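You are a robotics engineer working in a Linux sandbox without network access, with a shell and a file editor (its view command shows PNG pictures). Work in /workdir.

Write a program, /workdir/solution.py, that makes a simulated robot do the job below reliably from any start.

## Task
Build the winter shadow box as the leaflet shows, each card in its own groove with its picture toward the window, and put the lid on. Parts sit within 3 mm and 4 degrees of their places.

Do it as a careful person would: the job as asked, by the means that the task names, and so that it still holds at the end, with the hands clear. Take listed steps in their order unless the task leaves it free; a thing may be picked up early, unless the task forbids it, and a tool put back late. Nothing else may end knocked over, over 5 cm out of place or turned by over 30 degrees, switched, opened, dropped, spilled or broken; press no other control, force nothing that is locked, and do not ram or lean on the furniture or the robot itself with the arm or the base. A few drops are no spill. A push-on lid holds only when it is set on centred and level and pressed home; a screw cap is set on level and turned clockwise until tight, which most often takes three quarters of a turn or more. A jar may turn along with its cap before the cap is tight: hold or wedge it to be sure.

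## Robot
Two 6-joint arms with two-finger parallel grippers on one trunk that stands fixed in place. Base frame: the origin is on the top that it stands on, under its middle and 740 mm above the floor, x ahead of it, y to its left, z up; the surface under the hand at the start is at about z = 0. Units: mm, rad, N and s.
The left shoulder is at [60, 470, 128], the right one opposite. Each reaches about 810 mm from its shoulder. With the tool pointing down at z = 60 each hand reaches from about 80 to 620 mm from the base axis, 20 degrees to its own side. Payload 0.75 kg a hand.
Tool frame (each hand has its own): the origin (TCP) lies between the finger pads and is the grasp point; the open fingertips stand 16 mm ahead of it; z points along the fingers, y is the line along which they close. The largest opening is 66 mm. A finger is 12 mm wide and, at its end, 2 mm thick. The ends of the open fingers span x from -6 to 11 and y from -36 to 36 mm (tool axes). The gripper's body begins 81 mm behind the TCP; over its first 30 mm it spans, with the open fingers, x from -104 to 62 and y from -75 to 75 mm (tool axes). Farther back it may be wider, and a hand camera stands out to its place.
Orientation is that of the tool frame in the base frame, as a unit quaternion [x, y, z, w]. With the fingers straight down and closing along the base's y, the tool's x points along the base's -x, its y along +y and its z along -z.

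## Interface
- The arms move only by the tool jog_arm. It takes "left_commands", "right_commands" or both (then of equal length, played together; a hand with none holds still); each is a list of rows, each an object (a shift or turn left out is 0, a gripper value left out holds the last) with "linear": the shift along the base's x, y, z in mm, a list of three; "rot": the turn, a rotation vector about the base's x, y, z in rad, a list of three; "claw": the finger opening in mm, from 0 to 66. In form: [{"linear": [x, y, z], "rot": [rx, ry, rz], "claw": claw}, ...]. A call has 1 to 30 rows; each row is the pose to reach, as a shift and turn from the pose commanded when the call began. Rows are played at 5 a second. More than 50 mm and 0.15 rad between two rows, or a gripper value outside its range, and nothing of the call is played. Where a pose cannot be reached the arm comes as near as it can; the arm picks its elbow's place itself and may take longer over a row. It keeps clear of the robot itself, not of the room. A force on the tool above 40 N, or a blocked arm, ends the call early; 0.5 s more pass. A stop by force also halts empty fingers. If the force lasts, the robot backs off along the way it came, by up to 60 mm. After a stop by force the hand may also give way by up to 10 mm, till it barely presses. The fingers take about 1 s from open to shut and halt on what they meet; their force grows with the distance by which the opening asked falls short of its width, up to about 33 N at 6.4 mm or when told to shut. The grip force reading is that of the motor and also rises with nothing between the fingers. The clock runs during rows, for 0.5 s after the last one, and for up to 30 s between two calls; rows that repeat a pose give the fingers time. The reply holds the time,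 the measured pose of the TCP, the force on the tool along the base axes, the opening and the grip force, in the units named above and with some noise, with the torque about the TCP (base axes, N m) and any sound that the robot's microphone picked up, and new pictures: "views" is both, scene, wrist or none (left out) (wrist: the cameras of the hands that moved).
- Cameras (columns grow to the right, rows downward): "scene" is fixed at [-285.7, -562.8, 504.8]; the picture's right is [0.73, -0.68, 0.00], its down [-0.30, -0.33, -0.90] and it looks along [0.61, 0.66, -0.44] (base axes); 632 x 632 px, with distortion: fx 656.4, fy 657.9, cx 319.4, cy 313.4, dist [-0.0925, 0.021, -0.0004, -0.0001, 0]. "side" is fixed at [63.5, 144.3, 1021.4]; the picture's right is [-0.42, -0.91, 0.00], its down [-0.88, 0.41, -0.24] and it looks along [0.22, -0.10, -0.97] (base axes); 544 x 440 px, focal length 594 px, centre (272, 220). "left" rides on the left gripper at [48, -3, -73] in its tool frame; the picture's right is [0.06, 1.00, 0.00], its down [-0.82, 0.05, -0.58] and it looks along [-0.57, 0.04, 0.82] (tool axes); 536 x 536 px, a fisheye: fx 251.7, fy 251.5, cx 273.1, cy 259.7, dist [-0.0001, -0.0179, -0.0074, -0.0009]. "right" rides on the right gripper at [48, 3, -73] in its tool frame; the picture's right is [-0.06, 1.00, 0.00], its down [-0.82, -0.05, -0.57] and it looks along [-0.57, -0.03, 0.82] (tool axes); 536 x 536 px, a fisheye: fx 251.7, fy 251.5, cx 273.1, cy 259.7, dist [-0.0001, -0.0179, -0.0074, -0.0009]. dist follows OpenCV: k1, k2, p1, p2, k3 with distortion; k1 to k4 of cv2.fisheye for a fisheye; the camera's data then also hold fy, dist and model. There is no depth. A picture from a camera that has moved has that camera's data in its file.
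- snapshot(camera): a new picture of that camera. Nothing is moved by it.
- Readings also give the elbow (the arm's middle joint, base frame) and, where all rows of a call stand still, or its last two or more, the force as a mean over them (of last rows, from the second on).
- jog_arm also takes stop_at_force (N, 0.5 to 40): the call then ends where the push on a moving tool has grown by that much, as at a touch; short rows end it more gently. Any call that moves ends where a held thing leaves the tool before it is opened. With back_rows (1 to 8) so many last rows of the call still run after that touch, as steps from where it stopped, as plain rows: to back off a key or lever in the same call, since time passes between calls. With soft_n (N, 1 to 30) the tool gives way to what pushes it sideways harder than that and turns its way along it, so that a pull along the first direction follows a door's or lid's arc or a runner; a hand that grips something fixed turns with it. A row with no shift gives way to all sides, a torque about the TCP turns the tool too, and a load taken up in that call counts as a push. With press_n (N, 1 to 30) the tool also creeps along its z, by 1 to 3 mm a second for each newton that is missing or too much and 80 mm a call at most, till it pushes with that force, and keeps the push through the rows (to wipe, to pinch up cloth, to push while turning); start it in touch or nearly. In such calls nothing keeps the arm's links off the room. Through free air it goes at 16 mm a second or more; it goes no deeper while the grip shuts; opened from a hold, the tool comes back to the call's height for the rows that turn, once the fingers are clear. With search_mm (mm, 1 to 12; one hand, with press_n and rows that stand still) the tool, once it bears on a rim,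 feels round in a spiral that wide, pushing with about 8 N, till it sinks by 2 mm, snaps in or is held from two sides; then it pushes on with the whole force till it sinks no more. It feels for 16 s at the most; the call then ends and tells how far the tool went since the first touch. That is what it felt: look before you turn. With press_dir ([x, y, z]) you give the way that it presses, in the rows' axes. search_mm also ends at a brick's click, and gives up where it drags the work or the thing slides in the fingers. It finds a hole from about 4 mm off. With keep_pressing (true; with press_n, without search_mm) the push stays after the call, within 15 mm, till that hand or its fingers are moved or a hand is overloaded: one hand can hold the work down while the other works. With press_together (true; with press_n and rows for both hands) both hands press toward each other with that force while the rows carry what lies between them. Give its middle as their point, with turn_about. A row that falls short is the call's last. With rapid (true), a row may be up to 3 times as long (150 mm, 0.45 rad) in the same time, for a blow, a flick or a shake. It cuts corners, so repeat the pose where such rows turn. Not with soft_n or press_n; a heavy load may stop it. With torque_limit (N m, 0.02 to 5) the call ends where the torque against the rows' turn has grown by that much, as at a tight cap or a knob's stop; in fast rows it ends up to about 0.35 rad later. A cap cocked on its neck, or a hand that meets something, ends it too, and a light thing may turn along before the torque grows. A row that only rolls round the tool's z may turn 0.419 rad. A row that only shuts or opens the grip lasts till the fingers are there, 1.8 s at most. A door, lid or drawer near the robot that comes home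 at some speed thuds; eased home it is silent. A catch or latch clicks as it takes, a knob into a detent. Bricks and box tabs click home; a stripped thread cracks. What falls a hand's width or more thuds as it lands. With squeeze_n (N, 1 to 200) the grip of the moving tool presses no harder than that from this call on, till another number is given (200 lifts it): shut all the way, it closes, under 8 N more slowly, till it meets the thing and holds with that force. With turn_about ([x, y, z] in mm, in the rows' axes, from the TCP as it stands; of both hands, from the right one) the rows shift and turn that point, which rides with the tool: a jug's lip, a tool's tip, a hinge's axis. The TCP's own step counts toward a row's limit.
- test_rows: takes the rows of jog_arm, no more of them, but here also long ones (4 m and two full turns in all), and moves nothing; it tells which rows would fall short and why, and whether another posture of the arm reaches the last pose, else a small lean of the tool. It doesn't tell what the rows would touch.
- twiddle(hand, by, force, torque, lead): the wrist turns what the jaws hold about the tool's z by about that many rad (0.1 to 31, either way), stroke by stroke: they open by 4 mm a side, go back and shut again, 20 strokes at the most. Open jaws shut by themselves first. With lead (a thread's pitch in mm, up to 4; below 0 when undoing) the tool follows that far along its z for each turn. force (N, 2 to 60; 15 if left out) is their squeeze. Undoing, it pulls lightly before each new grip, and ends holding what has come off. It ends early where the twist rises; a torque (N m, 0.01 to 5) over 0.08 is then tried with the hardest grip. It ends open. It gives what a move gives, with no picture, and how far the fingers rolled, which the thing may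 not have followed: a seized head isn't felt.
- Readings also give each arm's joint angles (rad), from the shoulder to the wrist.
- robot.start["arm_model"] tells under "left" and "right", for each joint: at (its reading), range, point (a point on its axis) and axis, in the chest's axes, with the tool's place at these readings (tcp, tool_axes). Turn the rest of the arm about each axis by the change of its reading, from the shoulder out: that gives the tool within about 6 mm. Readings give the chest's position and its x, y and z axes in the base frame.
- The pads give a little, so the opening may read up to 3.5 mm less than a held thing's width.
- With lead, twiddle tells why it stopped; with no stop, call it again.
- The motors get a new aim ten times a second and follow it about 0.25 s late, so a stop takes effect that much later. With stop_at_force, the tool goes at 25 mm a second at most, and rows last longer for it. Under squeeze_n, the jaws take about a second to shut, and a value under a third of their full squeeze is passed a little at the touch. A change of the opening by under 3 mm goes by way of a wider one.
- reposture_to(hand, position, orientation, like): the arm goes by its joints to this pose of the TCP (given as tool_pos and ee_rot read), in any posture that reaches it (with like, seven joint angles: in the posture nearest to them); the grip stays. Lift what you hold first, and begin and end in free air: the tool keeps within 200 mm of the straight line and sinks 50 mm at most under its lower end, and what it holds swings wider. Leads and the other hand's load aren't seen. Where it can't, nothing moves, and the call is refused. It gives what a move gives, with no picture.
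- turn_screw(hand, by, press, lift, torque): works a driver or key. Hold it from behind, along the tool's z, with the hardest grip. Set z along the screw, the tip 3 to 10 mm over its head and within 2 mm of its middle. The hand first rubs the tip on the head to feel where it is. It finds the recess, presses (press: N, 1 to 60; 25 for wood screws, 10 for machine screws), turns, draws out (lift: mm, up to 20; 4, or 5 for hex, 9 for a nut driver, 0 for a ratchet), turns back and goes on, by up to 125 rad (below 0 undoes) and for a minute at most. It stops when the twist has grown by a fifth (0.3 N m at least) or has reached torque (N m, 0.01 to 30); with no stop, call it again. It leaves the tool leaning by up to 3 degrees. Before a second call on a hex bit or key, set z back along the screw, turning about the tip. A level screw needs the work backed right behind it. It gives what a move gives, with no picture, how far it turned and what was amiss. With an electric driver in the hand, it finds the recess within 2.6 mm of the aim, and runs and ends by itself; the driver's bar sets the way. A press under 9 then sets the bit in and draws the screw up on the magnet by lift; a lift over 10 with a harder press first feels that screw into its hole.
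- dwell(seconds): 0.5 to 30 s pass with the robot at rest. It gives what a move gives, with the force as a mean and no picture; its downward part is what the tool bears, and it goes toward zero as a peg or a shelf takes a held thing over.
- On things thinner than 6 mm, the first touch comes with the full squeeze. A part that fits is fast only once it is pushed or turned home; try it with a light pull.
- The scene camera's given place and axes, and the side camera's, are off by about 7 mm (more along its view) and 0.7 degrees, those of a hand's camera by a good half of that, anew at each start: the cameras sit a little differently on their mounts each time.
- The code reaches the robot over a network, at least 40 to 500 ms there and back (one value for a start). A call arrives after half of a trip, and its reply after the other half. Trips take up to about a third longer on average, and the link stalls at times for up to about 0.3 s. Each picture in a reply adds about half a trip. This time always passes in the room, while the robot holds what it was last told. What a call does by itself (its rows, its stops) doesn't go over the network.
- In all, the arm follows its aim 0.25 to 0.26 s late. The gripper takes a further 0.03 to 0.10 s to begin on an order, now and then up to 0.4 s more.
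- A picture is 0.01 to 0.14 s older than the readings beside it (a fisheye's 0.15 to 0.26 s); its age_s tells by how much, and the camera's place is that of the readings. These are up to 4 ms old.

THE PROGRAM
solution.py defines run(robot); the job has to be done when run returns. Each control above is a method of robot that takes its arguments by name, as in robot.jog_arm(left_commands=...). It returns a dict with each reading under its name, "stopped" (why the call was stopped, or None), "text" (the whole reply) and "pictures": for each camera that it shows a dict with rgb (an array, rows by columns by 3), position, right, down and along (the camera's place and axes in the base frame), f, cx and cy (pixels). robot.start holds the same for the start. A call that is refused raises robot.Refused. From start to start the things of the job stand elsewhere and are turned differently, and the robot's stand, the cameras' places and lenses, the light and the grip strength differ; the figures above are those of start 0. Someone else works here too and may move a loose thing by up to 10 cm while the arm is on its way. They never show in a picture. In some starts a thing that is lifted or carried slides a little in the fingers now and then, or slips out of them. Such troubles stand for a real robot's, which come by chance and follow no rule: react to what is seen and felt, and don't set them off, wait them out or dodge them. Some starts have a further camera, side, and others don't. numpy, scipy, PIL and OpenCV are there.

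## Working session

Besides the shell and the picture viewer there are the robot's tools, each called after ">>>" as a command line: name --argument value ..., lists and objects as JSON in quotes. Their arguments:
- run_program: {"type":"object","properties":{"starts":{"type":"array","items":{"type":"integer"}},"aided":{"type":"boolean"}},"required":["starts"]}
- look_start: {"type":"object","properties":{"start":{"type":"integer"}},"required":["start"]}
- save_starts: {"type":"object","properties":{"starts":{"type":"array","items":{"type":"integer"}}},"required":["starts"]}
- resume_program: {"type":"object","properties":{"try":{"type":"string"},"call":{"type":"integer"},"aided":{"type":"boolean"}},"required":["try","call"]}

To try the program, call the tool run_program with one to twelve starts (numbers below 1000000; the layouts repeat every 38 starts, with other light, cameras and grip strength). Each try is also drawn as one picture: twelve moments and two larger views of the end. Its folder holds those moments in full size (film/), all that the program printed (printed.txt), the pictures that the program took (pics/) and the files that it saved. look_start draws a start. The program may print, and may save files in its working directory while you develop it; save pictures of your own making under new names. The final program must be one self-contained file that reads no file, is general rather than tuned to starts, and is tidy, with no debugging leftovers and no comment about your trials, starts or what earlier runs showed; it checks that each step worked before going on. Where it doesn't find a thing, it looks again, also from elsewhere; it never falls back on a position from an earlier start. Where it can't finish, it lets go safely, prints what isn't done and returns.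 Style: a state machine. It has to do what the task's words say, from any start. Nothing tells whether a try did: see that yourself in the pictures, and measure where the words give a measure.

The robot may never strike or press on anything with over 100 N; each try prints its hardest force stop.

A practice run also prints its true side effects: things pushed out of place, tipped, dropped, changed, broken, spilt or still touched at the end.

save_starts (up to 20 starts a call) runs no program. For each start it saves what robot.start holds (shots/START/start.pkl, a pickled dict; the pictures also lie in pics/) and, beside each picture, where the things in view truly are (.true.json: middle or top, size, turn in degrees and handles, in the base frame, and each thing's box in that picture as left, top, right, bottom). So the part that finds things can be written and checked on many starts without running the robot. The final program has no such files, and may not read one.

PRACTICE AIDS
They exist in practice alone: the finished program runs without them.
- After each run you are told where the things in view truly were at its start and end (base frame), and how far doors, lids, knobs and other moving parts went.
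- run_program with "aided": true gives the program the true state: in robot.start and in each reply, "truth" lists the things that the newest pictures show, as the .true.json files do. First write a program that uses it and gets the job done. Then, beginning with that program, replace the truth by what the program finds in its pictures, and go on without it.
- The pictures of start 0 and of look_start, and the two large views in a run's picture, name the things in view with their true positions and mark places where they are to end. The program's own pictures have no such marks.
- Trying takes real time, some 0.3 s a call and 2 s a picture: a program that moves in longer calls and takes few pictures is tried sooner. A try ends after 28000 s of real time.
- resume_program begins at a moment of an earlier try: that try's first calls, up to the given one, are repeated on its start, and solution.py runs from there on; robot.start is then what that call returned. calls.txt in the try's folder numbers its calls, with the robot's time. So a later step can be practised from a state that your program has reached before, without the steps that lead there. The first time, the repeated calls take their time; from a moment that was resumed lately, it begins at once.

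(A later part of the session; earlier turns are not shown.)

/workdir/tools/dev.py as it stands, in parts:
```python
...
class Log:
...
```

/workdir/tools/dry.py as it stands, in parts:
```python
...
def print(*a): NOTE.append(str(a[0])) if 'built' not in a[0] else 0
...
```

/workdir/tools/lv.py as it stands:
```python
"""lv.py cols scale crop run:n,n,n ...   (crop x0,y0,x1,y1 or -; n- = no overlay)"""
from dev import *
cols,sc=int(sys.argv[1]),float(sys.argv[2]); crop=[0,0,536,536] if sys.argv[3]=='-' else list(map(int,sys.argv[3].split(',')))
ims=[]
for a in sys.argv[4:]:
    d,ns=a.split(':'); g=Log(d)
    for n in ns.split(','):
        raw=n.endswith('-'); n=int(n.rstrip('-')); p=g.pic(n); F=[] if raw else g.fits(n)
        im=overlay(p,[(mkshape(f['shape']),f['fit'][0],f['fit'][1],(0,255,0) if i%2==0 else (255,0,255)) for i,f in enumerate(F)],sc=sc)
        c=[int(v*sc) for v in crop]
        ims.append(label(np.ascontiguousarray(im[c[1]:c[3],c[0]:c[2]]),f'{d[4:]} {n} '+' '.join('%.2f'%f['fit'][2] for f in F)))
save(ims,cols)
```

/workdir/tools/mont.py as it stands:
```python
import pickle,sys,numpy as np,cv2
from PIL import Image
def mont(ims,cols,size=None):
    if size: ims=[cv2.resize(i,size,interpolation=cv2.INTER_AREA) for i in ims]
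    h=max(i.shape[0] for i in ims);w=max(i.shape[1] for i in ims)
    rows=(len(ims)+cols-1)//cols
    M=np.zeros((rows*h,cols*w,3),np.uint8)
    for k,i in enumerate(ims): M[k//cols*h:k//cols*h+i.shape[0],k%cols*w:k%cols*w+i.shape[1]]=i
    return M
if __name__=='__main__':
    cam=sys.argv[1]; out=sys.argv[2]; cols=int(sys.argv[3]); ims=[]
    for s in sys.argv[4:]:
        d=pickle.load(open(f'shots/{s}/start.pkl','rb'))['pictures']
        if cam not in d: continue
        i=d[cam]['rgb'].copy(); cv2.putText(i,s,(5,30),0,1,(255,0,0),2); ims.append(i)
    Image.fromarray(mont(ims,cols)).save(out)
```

>>> run_program --starts '[15,14,6,9,16,23]' --aided true

```text
start 15: the program ran to its end; ended at 772 s after 332 calls; force stops 0; side effects: none; picture: runs/020_start15/film.png
truly, at the start (base frame, mm): shadow box case middle [174.0, 96.0, 66.0], turned -175.0 degrees; foil card middle [248.0, 303.0, 61.0], turned -89.0 degrees; sky card middle [184.0, -93.0, 61.0], turned -77.0 degrees; mountain card middle [128.0, 300.0, 61.0], turned -89.0 degrees; forest card middle [262.0, -76.0, 61.0], turned -77.0 degrees; village card middle [208.0, 302.0, 61.0], turned -89.0 degrees; snowman card middle [145.0, -102.0, 61.0], turned -77.0 degrees; tree card middle [223.0, -84.0, 61.0], turned -77.0 degrees; arch card middle [168.0, 301.0, 61.0], turned -89.0 degrees; shadow box lid middle [330.0, -262.0, 17.0], turned -167.0 degrees; slotted rack middle [202.0, -89.0, 10.0], turned -77.0 degrees; leaflet middle [561.0, 120.0, 131.0], turned -86.0 degrees; slotted rack middle [189.0, 301.0, 10.0], turned -89.0 degrees; lock bar middle [337.0, -374.0, 10.0], turned -90.0 degrees; letter u block middle [222.0, -381.0, 12.0], turned -93.0 degrees
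truly, at the end (base frame, mm): shadow box case middle [174.0, 97.0, 66.0], turned -175.0 degrees; foil card middle [178.0, 58.0, 74.0], turned -175.0 degrees; sky card middle [177.0, 70.0, 74.0], turned -175.0 degrees; mountain card middle [176.0, 80.0, 74.0], turned -175.0 degrees; forest card middle [175.0, 91.0, 74.0], turned -175.0 degrees; village card middle [174.0, 103.0, 74.0], turned -175.0 degrees; snowman card middle [173.0, 113.0, 74.0], turned -175.0 degrees; tree card middle [172.0, 124.0, 74.0], turned -175.0 degrees; arch card middle [171.0, 135.0, 74.0], turned -175.0 degrees; shadow box lid middle [173.0, 97.0, 144.0], turned -175.0 degrees; letter i block middle [220.0, -504.0, 12.0], turned -90.0 degrees; letter e block middle [301.0, -500.0, 12.0], turned -92.0 degrees; letter r block middle [222.0, -443.0, 12.0], turned -97.0 degrees; spacing block middle [297.0, -443.0, 9.0], turned -95.0 degrees; letter u block middle [222.0, -381.0, 12.0], turned -93.0 degrees; letter h block middle [377.0, -501.0, 12.0], turned -91.0 degrees
The shadow box is built and closed. | push 0 insp 3 back 0 HO 0 setbacks []

start 14: the program ran to its end; ended at 349 s after 136 calls; force stops 0; side effects: none; picture: runs/020_start14/film.png
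truly, at the start (base frame, mm): shadow box case middle [380.0, 144.0, 67.0], turned 130.0 degrees; foil card middle [290.0, 376.0, 61.0], turned -67.0 degrees; sky card middle [313.0, -37.0, 61.0], turned -90.0 degrees; mountain card middle [179.0, 330.0, 61.0], turned -67.0 degrees; forest card middle [393.0, -37.0, 61.0], turned -90.0 degrees; village card middle [253.0, 361.0, 61.0], turned -67.0 degrees; snowman card middle [274.0, -37.0, 61.0], turned -90.0 degrees; tree card middle [354.0, -37.0, 61.0], turned -90.0 degrees; arch card middle [216.0, 345.0, 61.0], turned -67.0 degrees; shadow box lid middle [338.0, -189.0, 17.0], turned -179.0 degrees; slotted rack middle [332.0, -37.0, 10.0], turned -90.0 degrees; slotted rack middle [236.0, 354.0, 10.0], turned -67.0 degrees; leaflet middle [609.0, 110.0, 131.0], turned -93.0 degrees; letter u block middle [272.0, -331.0, 12.0], turned -93.0 degrees; lock bar middle [387.0, -324.0, 10.0], turned -90.0 degrees; letter r block middle [272.0, -393.0, 12.0], turned -97.0 degrees
truly, at the end (base frame, mm): shadow box case middle [380.0, 144.0, 67.0], turned 130.0 degrees; foil card middle [350.0, 119.0, 75.0], turned 130.0 degrees; sky card middle [359.0, 126.0, 75.0], turned 130.0 degrees; mountain card middle [192.0, 301.0, 68.0], turned -68.0 degrees; forest card middle [394.0, -37.0, 61.0], turned -90.0 degrees; village card middle [255.0, 362.0, 61.0], turned -67.0 degrees; snowman card middle [274.0, -37.0, 61.0], turned -90.0 degrees; tree card middle [354.0, -37.0, 61.0], turned -90.0 degrees; arch card middle [219.0, 347.0, 61.0], turned -67.0 degrees; shadow box lid middle [338.0, -189.0, 17.0], turned -179.0 degrees; letter i block middle [270.0, -454.0, 12.0], turned -90.0 degrees; letter e block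 middle [352.0, -450.0, 12.0], turned -92.0 degrees; letter r block middle [272.0, -393.0, 12.0], turned -97.0 degrees; steel chase middle [312.0, -610.0, 8.0], turned -90.0 degrees; spacing block middle [347.0, -393.0, 9.0], turned -95.0 degrees; slotted rack middle [236.0, 354.0, 10.0], turned -67.0 degrees
Not done: the mountain card, the forest card, the village ca | push 0 insp 1 back 0 HO 1 setbacks ['stopped in row 9 (left hand): the held thing left the tool; t', 'lost the mountain card']

start 6: the program ran to its end; ended at 1297 s after 598 calls; force stops 0; side effects: none; picture: runs/020_start6/film.png
truly, at the start (base frame, mm): shadow box case middle [393.0, 146.0, 67.0], turned -95.0 degrees; foil card middle [365.0, 365.0, 61.0], turned -81.0 degrees; sky card middle [192.0, 78.0, 60.0], turned -101.0 degrees; mountain card middle [247.0, 346.0, 61.0], turned -81.0 degrees; forest card middle [271.0, 62.0, 62.0], turned -101.0 degrees; village card middle [326.0, 359.0, 61.0], turned -81.0 degrees; snowman card middle [153.0, 86.0, 59.0], turned -101.0 degrees; tree card middle [231.0, 70.0, 61.0], turned -101.0 degrees; arch card middle [286.0, 353.0, 61.0], turned -81.0 degrees; shadow box lid middle [216.0, -111.0, 17.0], turned 13.0 degrees; letter i block middle [270.0, -454.0, 12.0], turned -90.0 degrees; letter e block middle [351.0, -450.0, 12.0], turned -92.0 degrees; slotted rack middle [308.0, 356.0, 10.0], turned -81.0 degrees; letter r block middle [272.0, -393.0, 12.0], turned -97.0 degrees; spacing block middle [347.0, -393.0, 9.0], turned -95.0 degrees; letter h block middle [427.0, -451.0, 12.0], turned -91.0 degrees
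truly, at the end (base frame, mm): shadow box case middle [394.0, 146.0, 67.0], turned -95.0 degrees; foil card middle [432.0, 143.0, 75.0], turned -95.0 degrees; sky card middle [421.0, 143.0, 75.0], turned -95.0 degrees; mountain card middle [410.0, 144.0, 75.0], turned -95.0 degrees; forest card middle [400.0, 145.0, 75.0], turned -95.0 degrees; village card middle [388.0, 146.0, 75.0], turned -95.0 degrees; snowman card middle [377.0, 147.0, 75.0], turned -95.0 degrees; tree card middle [366.0, 148.0, 75.0], turned -95.0 degrees; arch card middle [355.0, 149.0, 75.0], turned -95.0 degrees; shadow box lid middle [394.0, 145.0, 145.0], turned 85.0 degrees; letter i block middle [270.0, -454.0, 12.0], turned -90.0 degrees; letter r block middle [272.0, -393.0, 12.0], turned -97.0 degrees; letter e block middle [351.0, -450.0, 12.0], turned -92.0 degrees; steel chase middle [312.0, -610.0, 8.0], turned -90.0 degrees; spacing block middle [347.0, -393.0, 9.0], turned -95.0 degrees; slotted rack middle [307.0, 356.0, 10.0], turned -81.0 degrees
Not done: the lid | push 0 insp 0 back 0 HO 0 setbacks ['the lid is not home', 'the lid is not home', 'the lid is not home', 'the lid is not where it was', 'cannot find the lid', 'cannot find the lid', 'cannot find the lid', 'cannot find the lid', 'cannot find the lid']

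start 9: the program ran to its end; ended at 1358 s after 656 calls; force stops 0; side effects: none; picture: runs/020_start9/film.png
truly, at the start (base frame, mm): shadow box case middle [199.0, 93.0, 67.0], turned -56.0 degrees; foil card middle [261.0, 315.0, 61.0], turned -74.0 degrees; sky card middle [247.0, -95.0, 61.0], turned -89.0 degrees; mountain card middle [146.0, 281.0, 61.0], turned -74.0 degrees; forest card middle [327.0, -94.0, 61.0], turned -89.0 degrees; village card middle [222.0, 304.0, 61.0], turned -74.0 degrees; snowman card middle [207.0, -95.0, 61.0], turned -89.0 degrees; tree card middle [287.0, -94.0, 61.0], turned -89.0 degrees; arch card middle [184.0, 293.0, 61.0], turned -74.0 degrees; shadow box lid middle [123.0, -255.0, 16.0], turned -1.0 degrees; slotted rack middle [265.0, -94.0, 10.0], turned -89.0 degrees; slotted rack middle [205.0, 299.0, 10.0], turned -74.0 degrees; leaflet middle [581.0, 84.0, 131.0], turned -91.0 degrees; lock bar middle [337.0, -374.0, 10.0], turned -90.0 degrees; letter u block middle [222.0, -381.0, 12.0], turned -93.0 degrees; letter e block middle [376.0, -442.0, 12.0], turned -87.0 degrees
truly, at the end (base frame, mm): shadow box case middle [198.0, 94.0, 67.0], turned -56.0 degrees; foil card middle [230.0, 116.0, 75.0], turned -56.0 degrees; sky card middle [220.0, 109.0, 75.0], turned -56.0 degrees; mountain card middle [211.0, 103.0, 75.0], turned -56.0 degrees; forest card middle [203.0, 97.0, 75.0], turned -56.0 degrees; village card middle [193.0, 91.0, 75.0], turned -56.0 degrees; snowman card middle [184.0, 85.0, 75.0], turned -56.0 degrees; tree card middle [175.0, 78.0, 75.0], turned -56.0 degrees; arch card middle [166.0, 72.0, 75.0], turned -56.0 degrees; shadow box lid middle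 [190.0, 77.0, 151.0], turned 124.0 degrees; letter i block middle [220.0, -504.0, 12.0], turned -90.0 degrees; letter e block middle [302.0, -500.0, 12.0], turned -92.0 degrees; letter r block middle [222.0, -443.0, 12.0], turned -97.0 degrees; spacing block middle [297.0, -443.0, 9.0], turned -95.0 degrees; letter u block middle [222.0, -381.0, 12.0], turned -93.0 degrees; letter h block middle [377.0, -501.0, 12.0], turned -91.0 degrees
Not done: the lid | push 0 insp 0 back 0 HO 0 setbacks ['the lid is not where it was', 'cannot find the lid', 'cannot find the lid', 'cannot find the lid', 'cannot find the lid', 'cannot find the lid', 'cannot find the lid', 'cannot find the lid', 'cannot find the lid']

start 16: the program ran to its end; ended at 621 s after 316 calls; force stops 0; side effects: none; picture: runs/020_start16/film.png
truly, at the start (base frame, mm): shadow box case middle [219.0, 270.0, 67.0], turned -11.0 degrees; foil card middle [320.0, 468.0, 61.0], turned -72.0 degrees; sky card middle [281.0, 46.0, 61.0], turned -59.0 degrees; mountain card middle [207.0, 430.0, 61.0], turned -72.0 degrees; forest card middle [349.0, 87.0, 61.0], turned -59.0 degrees; village card middle [282.0, 456.0, 61.0], turned -72.0 degrees; snowman card middle [246.0, 26.0, 61.0], turned -59.0 degrees; tree card middle [315.0, 67.0, 61.0], turned -59.0 degrees; arch card middle [246.0, 444.0, 61.0], turned -72.0 degrees; shadow box lid middle [280.0, -127.0, 17.0], turned -176.0 degrees; leaflet middle [526.0, -510.0, 131.0], turned -90.0 degrees; leaflet middle [519.0, 276.0, 131.0], turned -88.0 degrees; spacing bar middle [329.0, -510.0, 8.0], turned -90.0 degrees; slotted rack middle [265.0, 450.0, 10.0], turned -72.0 degrees; letter h block middle [327.0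, -351.0, 12.0], turned -91.0 degrees; letter e block middle [251.0, -350.0, 12.0], turned -92.0 degrees
truly, at the end (base frame, mm): shadow box case middle [220.0, 272.0, 67.0], turned -14.0 degrees; foil card middle [230.0, 308.0, 75.0], turned -14.0 degrees; sky card middle [227.0, 298.0, 75.0], turned -14.0 degrees; mountain card middle [224.0, 287.0, 75.0], turned -14.0 degrees; forest card middle [222.0, 277.0, 75.0], turned -14.0 degrees; village card middle [218.0, 266.0, 75.0], turned -14.0 degrees; snowman card middle [216.0, 256.0, 75.0], turned -14.0 degrees; tree card middle [213.0, 245.0, 75.0], turned -14.0 degrees; arch card middle [211.0, 234.0, 75.0], turned -14.0 degrees; shadow box lid middle [220.0, 272.0, 145.0], turned 166.0 degrees; steel chase middle [212.0, -510.0, 8.0], turned -90.0 degrees; slotted rack middle [264.0, 450.0, 10.0], turned -72.0 degrees; spacing bar middle [329.0, -510.0, 8.0], turned -90.0 degrees; letter e block middle [251.0, -350.0, 12.0], turned -92.0 degrees; letter i block middle [170.0, -354.0, 12.0], turned -90.0 degrees; letter h block middle [327.0, -351.0, 12.0], turned -91.0 degrees
The shadow box is built and closed. | push 0 insp 2 back 0 HO 0 setbacks []

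start 23: the program ran to its end; ended at 1367 s after 603 calls; force stops 0; side effects: none; picture: runs/020_start23/film.png
truly, at the start (base frame, mm): shadow box case middle [291.0, 142.0, 67.0], turned -72.0 degrees; foil card middle [347.0, 372.0, 61.0], turned -83.0 degrees; sky card middle [218.0, -39.0, 61.0], turned -89.0 degrees; mountain card middle [228.0, 358.0, 61.0], turned -83.0 degrees; forest card middle [298.0, -38.0, 61.0], turned -89.0 degrees; village card middle [307.0, 368.0, 61.0], turned -83.0 degrees; snowman card middle [178.0, -40.0, 61.0], turned -89.0 degrees; tree card middle [258.0, -39.0, 61.0], turned -89.0 degrees; arch card middle [267.0, 363.0, 61.0], turned -83.0 degrees; shadow box lid middle [421.0, -184.0, 17.0], turned -13.0 degrees; slotted rack middle [237.0, -39.0, 10.0], turned -89.0 degrees; slotted rack middle [289.0, 365.0, 10.0], turned -83.0 degrees; leaflet middle [567.0, 174.0, 131.0], turned -91.0 degrees; lock bar middle [337.0, -324.0, 10.0], turned -90.0 degrees; letter u block middle [222.0, -331.0, 12.0], turned -93.0 degrees
truly, at the end (base frame, mm): shadow box case middle [288.0, 144.0, 67.0], turned -75.0 degrees; foil card middle [325.0, 154.0, 75.0], turned -75.0 degrees; sky card middle [314.0, 151.0, 75.0], turned -75.0 degrees; mountain card middle [303.0, 148.0, 75.0], turned -75.0 degrees; forest card middle [293.0, 145.0, 75.0], turned -75.0 degrees; village card middle [282.0, 143.0, 75.0], turned -75.0 degrees; snowman card middle [272.0, 139.0, 75.0], turned -75.0 degrees; tree card middle [261.0, 136.0, 75.0], turned -75.0 degrees; arch card middle [251.0, 134.0, 75.0], turned -75.0 degrees; shadow box lid middle [300.0, 156.0, 151.0], turned 105.0 degrees; letter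 i block middle [220.0, -454.0, 12.0], turned -90.0 degrees; letter e block middle [302.0, -450.0, 12.0], turned -92.0 degrees; letter r block middle [222.0, -393.0, 12.0], turned -97.0 degrees; steel chase middle [262.0, -610.0, 8.0], turned -90.0 degrees; spacing block middle [297.0, -393.0, 9.0], turned -95.0 degrees; slotted rack middle [288.0, 365.0, 10.0], turned -83.0 degrees
Not done: the lid | push 0 insp 8 back 0 HO 0 setbacks ['the lid is not home', 'the lid is not home', 'the lid is not home', 'the lid is not home', 'the lid is not home', 'the lid is not where it was', 'cannot find the lid', 'cannot find the lid', 'cannot find the lid']
```

```bash
cd /workdir; for s in 6 9 23 15 16; do echo "#### $s"; grep -A400 -m1 "== carry_lid" runs/020_start$s/trace.txt | grep -v "^== \(choose\|recover\)" | head -$([ $s = 23 ] && echo 34 || echo 22) | cut -c1-130; done
```

```text
#### 6
== carry_lid 8
  pic81 r case 0.52 miss [-3.24  1.35  2.61  0.19  0.48  0.54] sur 8 at [392.5 147.4  -1. ] -94.4 
  load fit 0.51
  lid in hand [-0.71 -5.21 -1.59  0.73 -0.02 -1.16]
== aim_lid 8
  load fit 0.49
  lid in hand [ 1.69  3.7   1.14 -1.53 -0.26  1.35]
  aim [ 1.57 -0.61 -7.41 -0.11 -0.05  0.08]
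  load fit 0.56
  lid in hand [ 4.76 -0.79  1.68 -0.13 -0.4   1.38]
  aim [-5.1   0.7  -2.1   0.32  0.65 -1.72]
  load fit 0.61
  lid in hand [ 3.6  -2.65  3.18 -0.55  0.36  0.46]
  aim [-3.79  2.38 -3.53  0.32 -0.54 -0.51]
  load fit 0.65
  lid in hand [-2.65  1.52 -0.81  0.25 -0.1  -0.15]
  aim [ 2.43 -1.7  -0.03 -0.52 -0.13  0.27]
== set_lid 8
  down 3 [-0.71 -0.7  -7.81 -0.33  0.38 -0.09] [13.7 -7.9  5.4]
== press_lid 8
  pic86 r lid 0.60 miss [-2.27 -3.64  6.9  -0.04 -0.39  0.  ] sur 6 at [389.5 149.6 134.2] -94.4 
  lid on case [-2.29 -3.21  7.5   0.02 -0.35  0.03] [7.02 7.06 7.94 7.97]
#### 9
== carry_lid 8
  pic77 l case 0.59 miss [ 0.23 -1.74 -0.05 -0.16  0.08  0.  ] sur 2 at [201.8  86.7  -0.3] -56.9 
  load fit 0.52
  lid in hand [-3.07  4.26 -1.24  0.16  0.58  0.65]
== aim_lid 8
  load fit 0.65
  lid in hand [  6.16 -10.55   1.41  -0.71  -0.02  -0.02]
  aim [-4.24  9.84 -4.93  0.52 -0.42 -0.09]
  load fit 0.6
  lid in hand [ 5.77 -4.29  4.76  0.6  -1.   -0.83]
  aim [-5.34  4.05 -6.   -0.59  0.66  0.91]
  load fit 0.62
  lid in hand [-2.31 -6.22  2.47 -2.14  1.04  1.45]
  aim [ 2.7   5.26 -3.61  2.22 -1.21 -1.51]
  load fit 0.51
  lid in hand [ 1.08 -1.72  1.4  -0.5  -0.89 -1.49]
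  aim [-1.57  2.1  -4.44  0.33  1.18  1.46]
== set_lid 8
  down 3 [ -0.65   1.36 -13.28   1.05   1.01  -0.01] [ 5.1  7.5 21.1]
== press_lid 8
  no lid: 0.66 moved 19
setback: the lid is not where it was
#### 23
== carry_lid 8
== set_lid 8
  down 3 [-0.55  0.44 -2.29 -0.02 -0.05  0.19] [1.1 1.8 2.5]
  down -1 [ 0.48  0.69  0.54  0.06 -0.13 -0.07] [-4.7 -7.2  2.1]
== pick_lid 8
  lid left 0 case
  pic107 l lid 0.81 miss [-0.2  -1.17 -1.62  0.82 -0.09 -0.17] sur 1 at [240.1 -38.5  18.4] -88.9 
  pic108 l lid 0.68 miss [-0.41 -0.21  0.13 -0.29  0.1   0.05] sur 1 at [239.9 -38.2  18.4] -88.9 
  width 22.5
== carry_lid 8
  pic109 r case 0.61 miss [-0.34  1.67 -0.26  0.15  0.13  0.07] sur 3 at [290.8 145.8  -0.8] -74.7 
  load fit 0.59
  lid in hand [ 3.11 -3.44  2.29 -0.98 -0.03  0.32]
== aim_lid 8
  load fit 0.59
  lid in hand [ 1.93 -5.57  1.33  0.42 -0.7  -0.45]
  aim [-0.72  4.08 -6.83 -0.57  0.13  0.46]
  load fit 0.65
  lid in hand [-1.85  2.23 -0.74  0.83  0.21  0.37]
  aim [ 1.3  -1.68  0.11 -0.85 -0.26 -0.16]
  load fit 0.65
  lid in hand [-3.54  2.09 -1.4   0.46 -0.04 -0.31]
  aim [ 3.48 -2.4   1.19 -0.68  0.28  0.15]
  load fit 0.65
  lid in hand [ 2.9  -0.24  0.3  -0.2   0.31  0.09]
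  aim [-2.96 -0.14 -0.52  0.29 -0.36 -0.04]
== set_lid 8
  down 3 [ 0.3  -0.27 -7.17 -0.22  0.16  0.05] [ 5.2 -6.9  2.6]
== press_lid 8
  pic114 r lid 0.61 miss [-4.53  6.84  3.11 -0.28  0.1   0.06] sur 7 at [295.2 151.1 131.4] -74.6 
  lid on case [-4.3   6.25  4.31 -0.37  0.02  0.03] [4.68 3.99 4.64 3.95]
setback: the lid is not home
== pick_lid 8
  lid left 0 case
#### 15
== carry_lid 8
  no case: 0.45 moved 3
  pic90 l case 0.51 miss [ 1.37  1.62 -1.    0.09  0.02  0.06] sur 5 at [173.4  94.2  -1.5] -174.6 
  load fit 0.59
  lid in hand [-0.72 -1.21 -1.82  0.   -0.12  0.49]
== aim_lid 8
  load fit 0.65
  lid in hand [ 4.26  6.04  3.01 -0.38  0.25 -0.3 ]
  aim [-4.72 -5.9  -9.05  0.62 -0.28  0.12]
  load fit 0.68
  lid in hand [-0.21 -0.98 -0.46  0.06  0.23 -0.05]
  aim [ 0.26  1.59  0.68 -0.01 -0.49  0.  ]
  load fit 0.69
  lid in hand [ 1.09  1.43  1.2   0.14  0.01 -0.08]
  aim [-1.48 -1.7  -2.38 -0.32 -0.32  0.04]
  load fit 0.63
  lid in hand [-1.79 -5.7  -1.77  0.96  0.46 -0.84]
  aim [ 1.41  5.3   1.63 -1.12 -0.85  0.55]
== set_lid 8
  down 3 [-1.11 -0.95 -6.78 -0.68 -0.03  0.16] [0.6 2.4 6.9]
== press_lid 8
  pic95 l lid 0.54 miss [-2.2   0.78 -1.68  0.34  0.42  0.18] sur 1 at [171.3  95.1 126. ] 5.7 
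#### 16
== carry_lid 8
  pic87 r case 0.57 miss [-0.64 -1.18  2.09  0.88  0.26  0.11] sur 10 at [219.2 273.8  -1.2] -14.4 
  load fit 0.59
  lid in hand [-1.11 -2.23 -0.58  0.15 -0.29 -0.84]
== aim_lid 8
  load fit 0.64
  lid in hand [-1.59  2.51  0.12 -0.06  0.48  1.48]
  aim [ 1.32 -3.84 -6.01 -0.03 -0.59 -1.63]
  load fit 0.71
  lid in hand [ 0.16  0.88 -0.19 -0.05 -0.15 -0.49]
  aim [ 0.13 -0.63  0.22  0.02  0.17  0.64]
  load fit 0.7
  lid in hand [-0.39 -0.03  0.14  0.02  0.02  0.14]
  aim [ 0.5  -0.11 -0.03  0.02 -0.17 -0.18]
== set_lid 8
  down 3 [-0.26  0.39 -3.96  0.05 -0.33 -0.08] [-1.3  3.7  9.3]
  down -1 [-0.19  2.12 -3.55  0.63 -0.01 -0.04] [-2.2  5.4 18.5]
== press_lid 8
  pic91 r lid 0.57 miss [-0.44 -1.03 -1.75 -0.36 -0.03  0.37] sur 1 at [218.5 272.4 126.1] -14.1 
  lid on case [-0.42 -1.2  -0.74 -0.35 -0.03  0.35] [-0.45 -1.1  -0.38 -1.03]
  pressed [  1.07  -3.78 -16.03] [ 2.   7.4 32. ]
  pic92 r lid 0.57 miss [-0.59 -1.13 -1.84 -0.43 -0.07  0.47] sur 1 at [218.4 272.3 126.1] -14.0 
```

```bash
cd /workdir/tools && python3 lv.py 3 2.2 130,40,420,300 020_start9:77,78,78- 020_start23:109,112,112-
```

```text
(no output)
```

View /workdir/v/a.png

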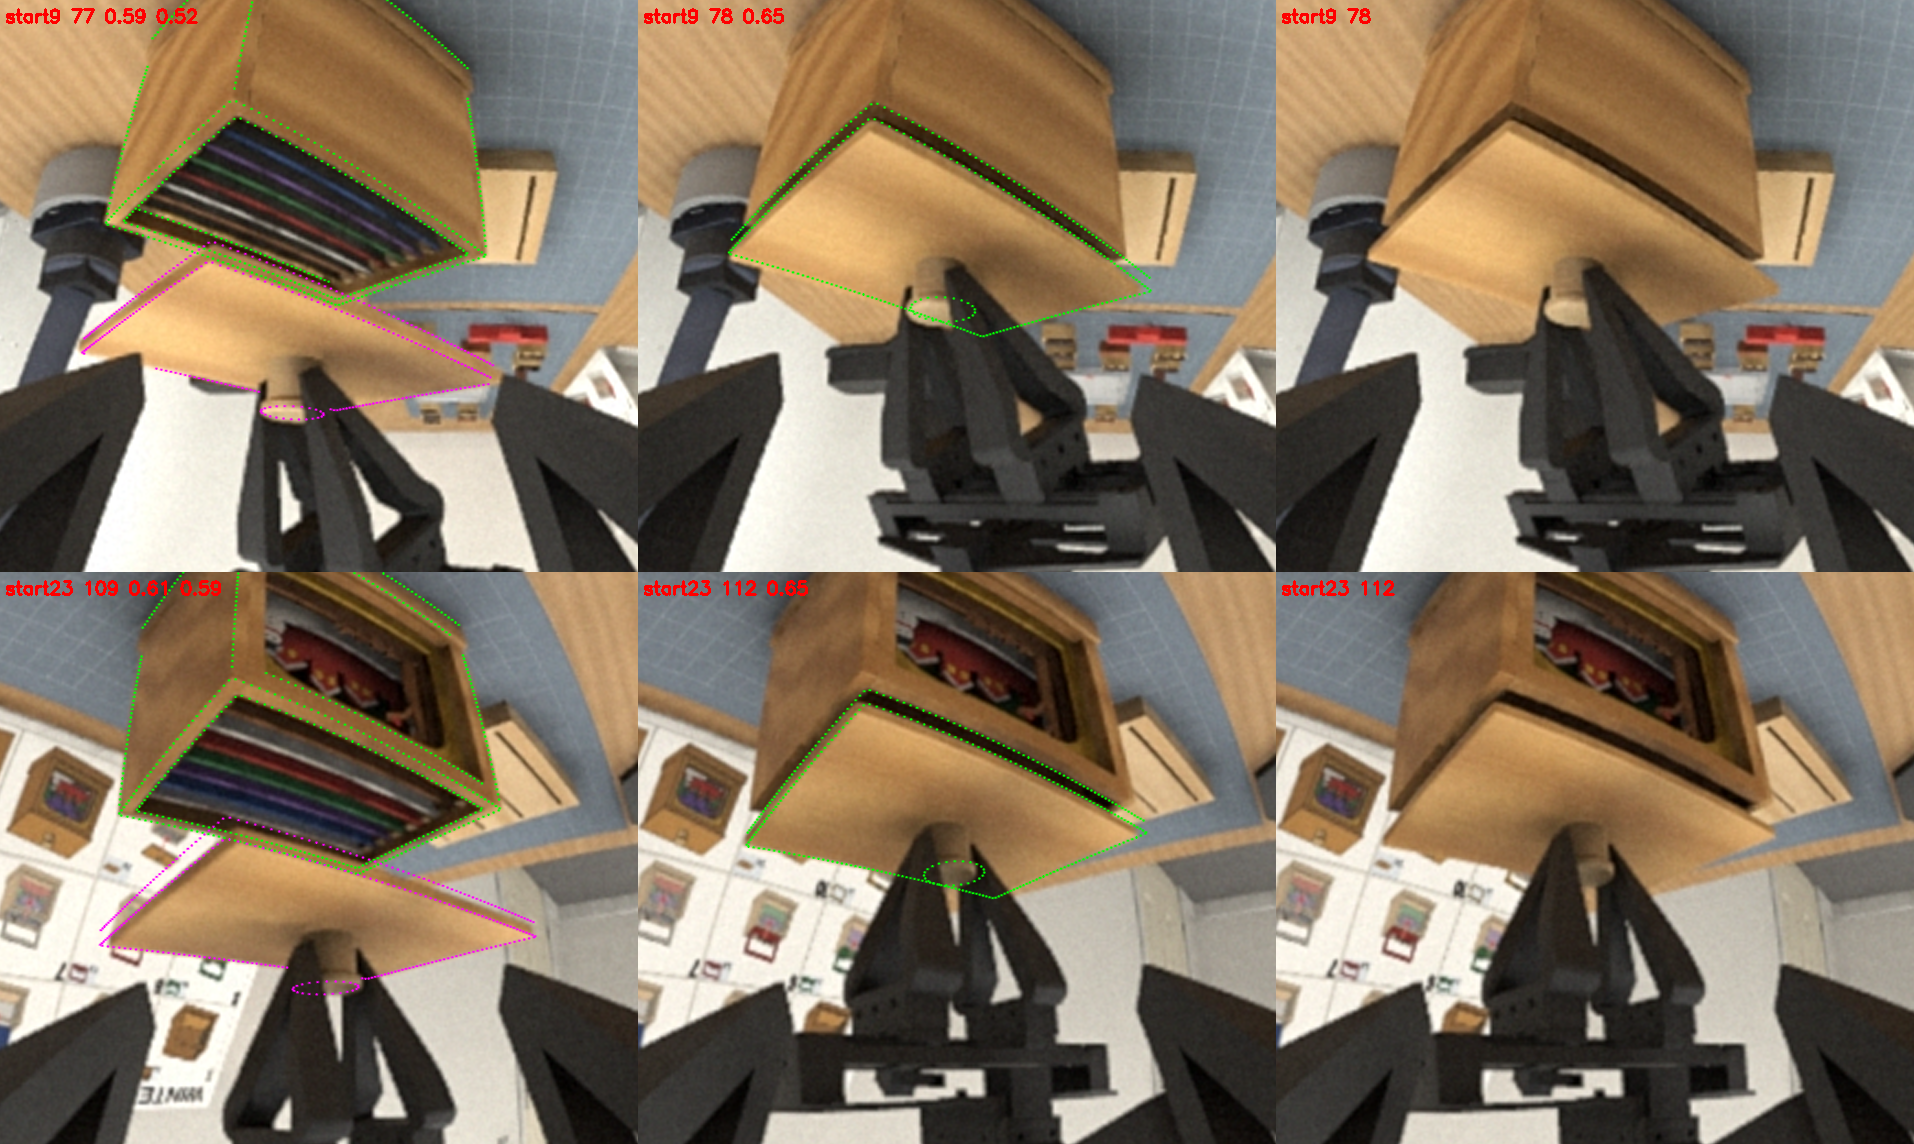

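```bash
cd /workdir && tail -12 runs/020_start14/trace.txt | cut -c1-400; cd tools; python3 - <<'E'
from dev import *
g=Log('020_start14'); n=max(g.pics)
i=[k for k,l in enumerate(g.L) if l['kind']=='pic' and l['n']==n][0]
for l in [l for l in g.L[i:] if l['kind']=='move'][:14]: print(l['side'],l['rows'],l['width'],l['tool'][:3,3])
E
ls ../runs/020_start14/film; tail -12 ../runs/020_start14/calls.txt
```

```text
== pick_card 2
   mountain [('left', 1, 0, 32, 14)]
  pic37 l rack 0.73 miss [-0.53  0.1   0.52  0.04 -0.   -0.12] sur 1 at [242.7 357.1  -0.1] -68.1 [-2.3 -5.3 -5.5  0. ]
  pic38 l rack 0.74 miss [-0.34 -0.31  0.39  0.21 -0.03  0.11] sur 1 at [242.8 357.2   0. ] -68.1 [-2.1 -5.3 -5.8  0. ]
  width 1.6 [ 1.78  0.16  0.45  0.14 -0.2  -0.11]
setback: stopped in row 9 (left hand): the held thing left the tool; the commanded pose is now the measured one
== recover 2
== choose 2
== carry_card 2
setback: lost the mountain card
== finish 2
Not done: the mountain card, the forest card, the village card, the snowman card, the tree card, the arch card, the lid
left 5 17.9 [196.05 308.24 114.27]
left 3 1.6 [195.65 308.44 113.97]
left 5 1.6 [195.59 308.45 133.79]
left 12 0.0 [197.99 303.06 209.63]
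left 8 0.0 [197.21 303.72 258.22]
left 26 0.0 [250.85 499.78 330.1 ]
00_0s.png
01_22s.png
02_45s.png
03_72s.png
04_90s.png
05_114s.png
06_148s.png
07_179s.png
08_213s.png
09_257s.png
10_306s.png
11_349s.png
125 320.2 s jog_arm
126 327.2 s jog_arm
127 328.2 s jog_arm
128 330.1 s jog_arm
129 331.1 s jog_arm
130 333.3 s jog_arm
131 334.9 s jog_arm
132 336.7 s jog_arm
133 339.2 s jog_arm
134 341.7 s jog_arm
135 342.8 s reposture_to
136 348.8 s jog_arm
```

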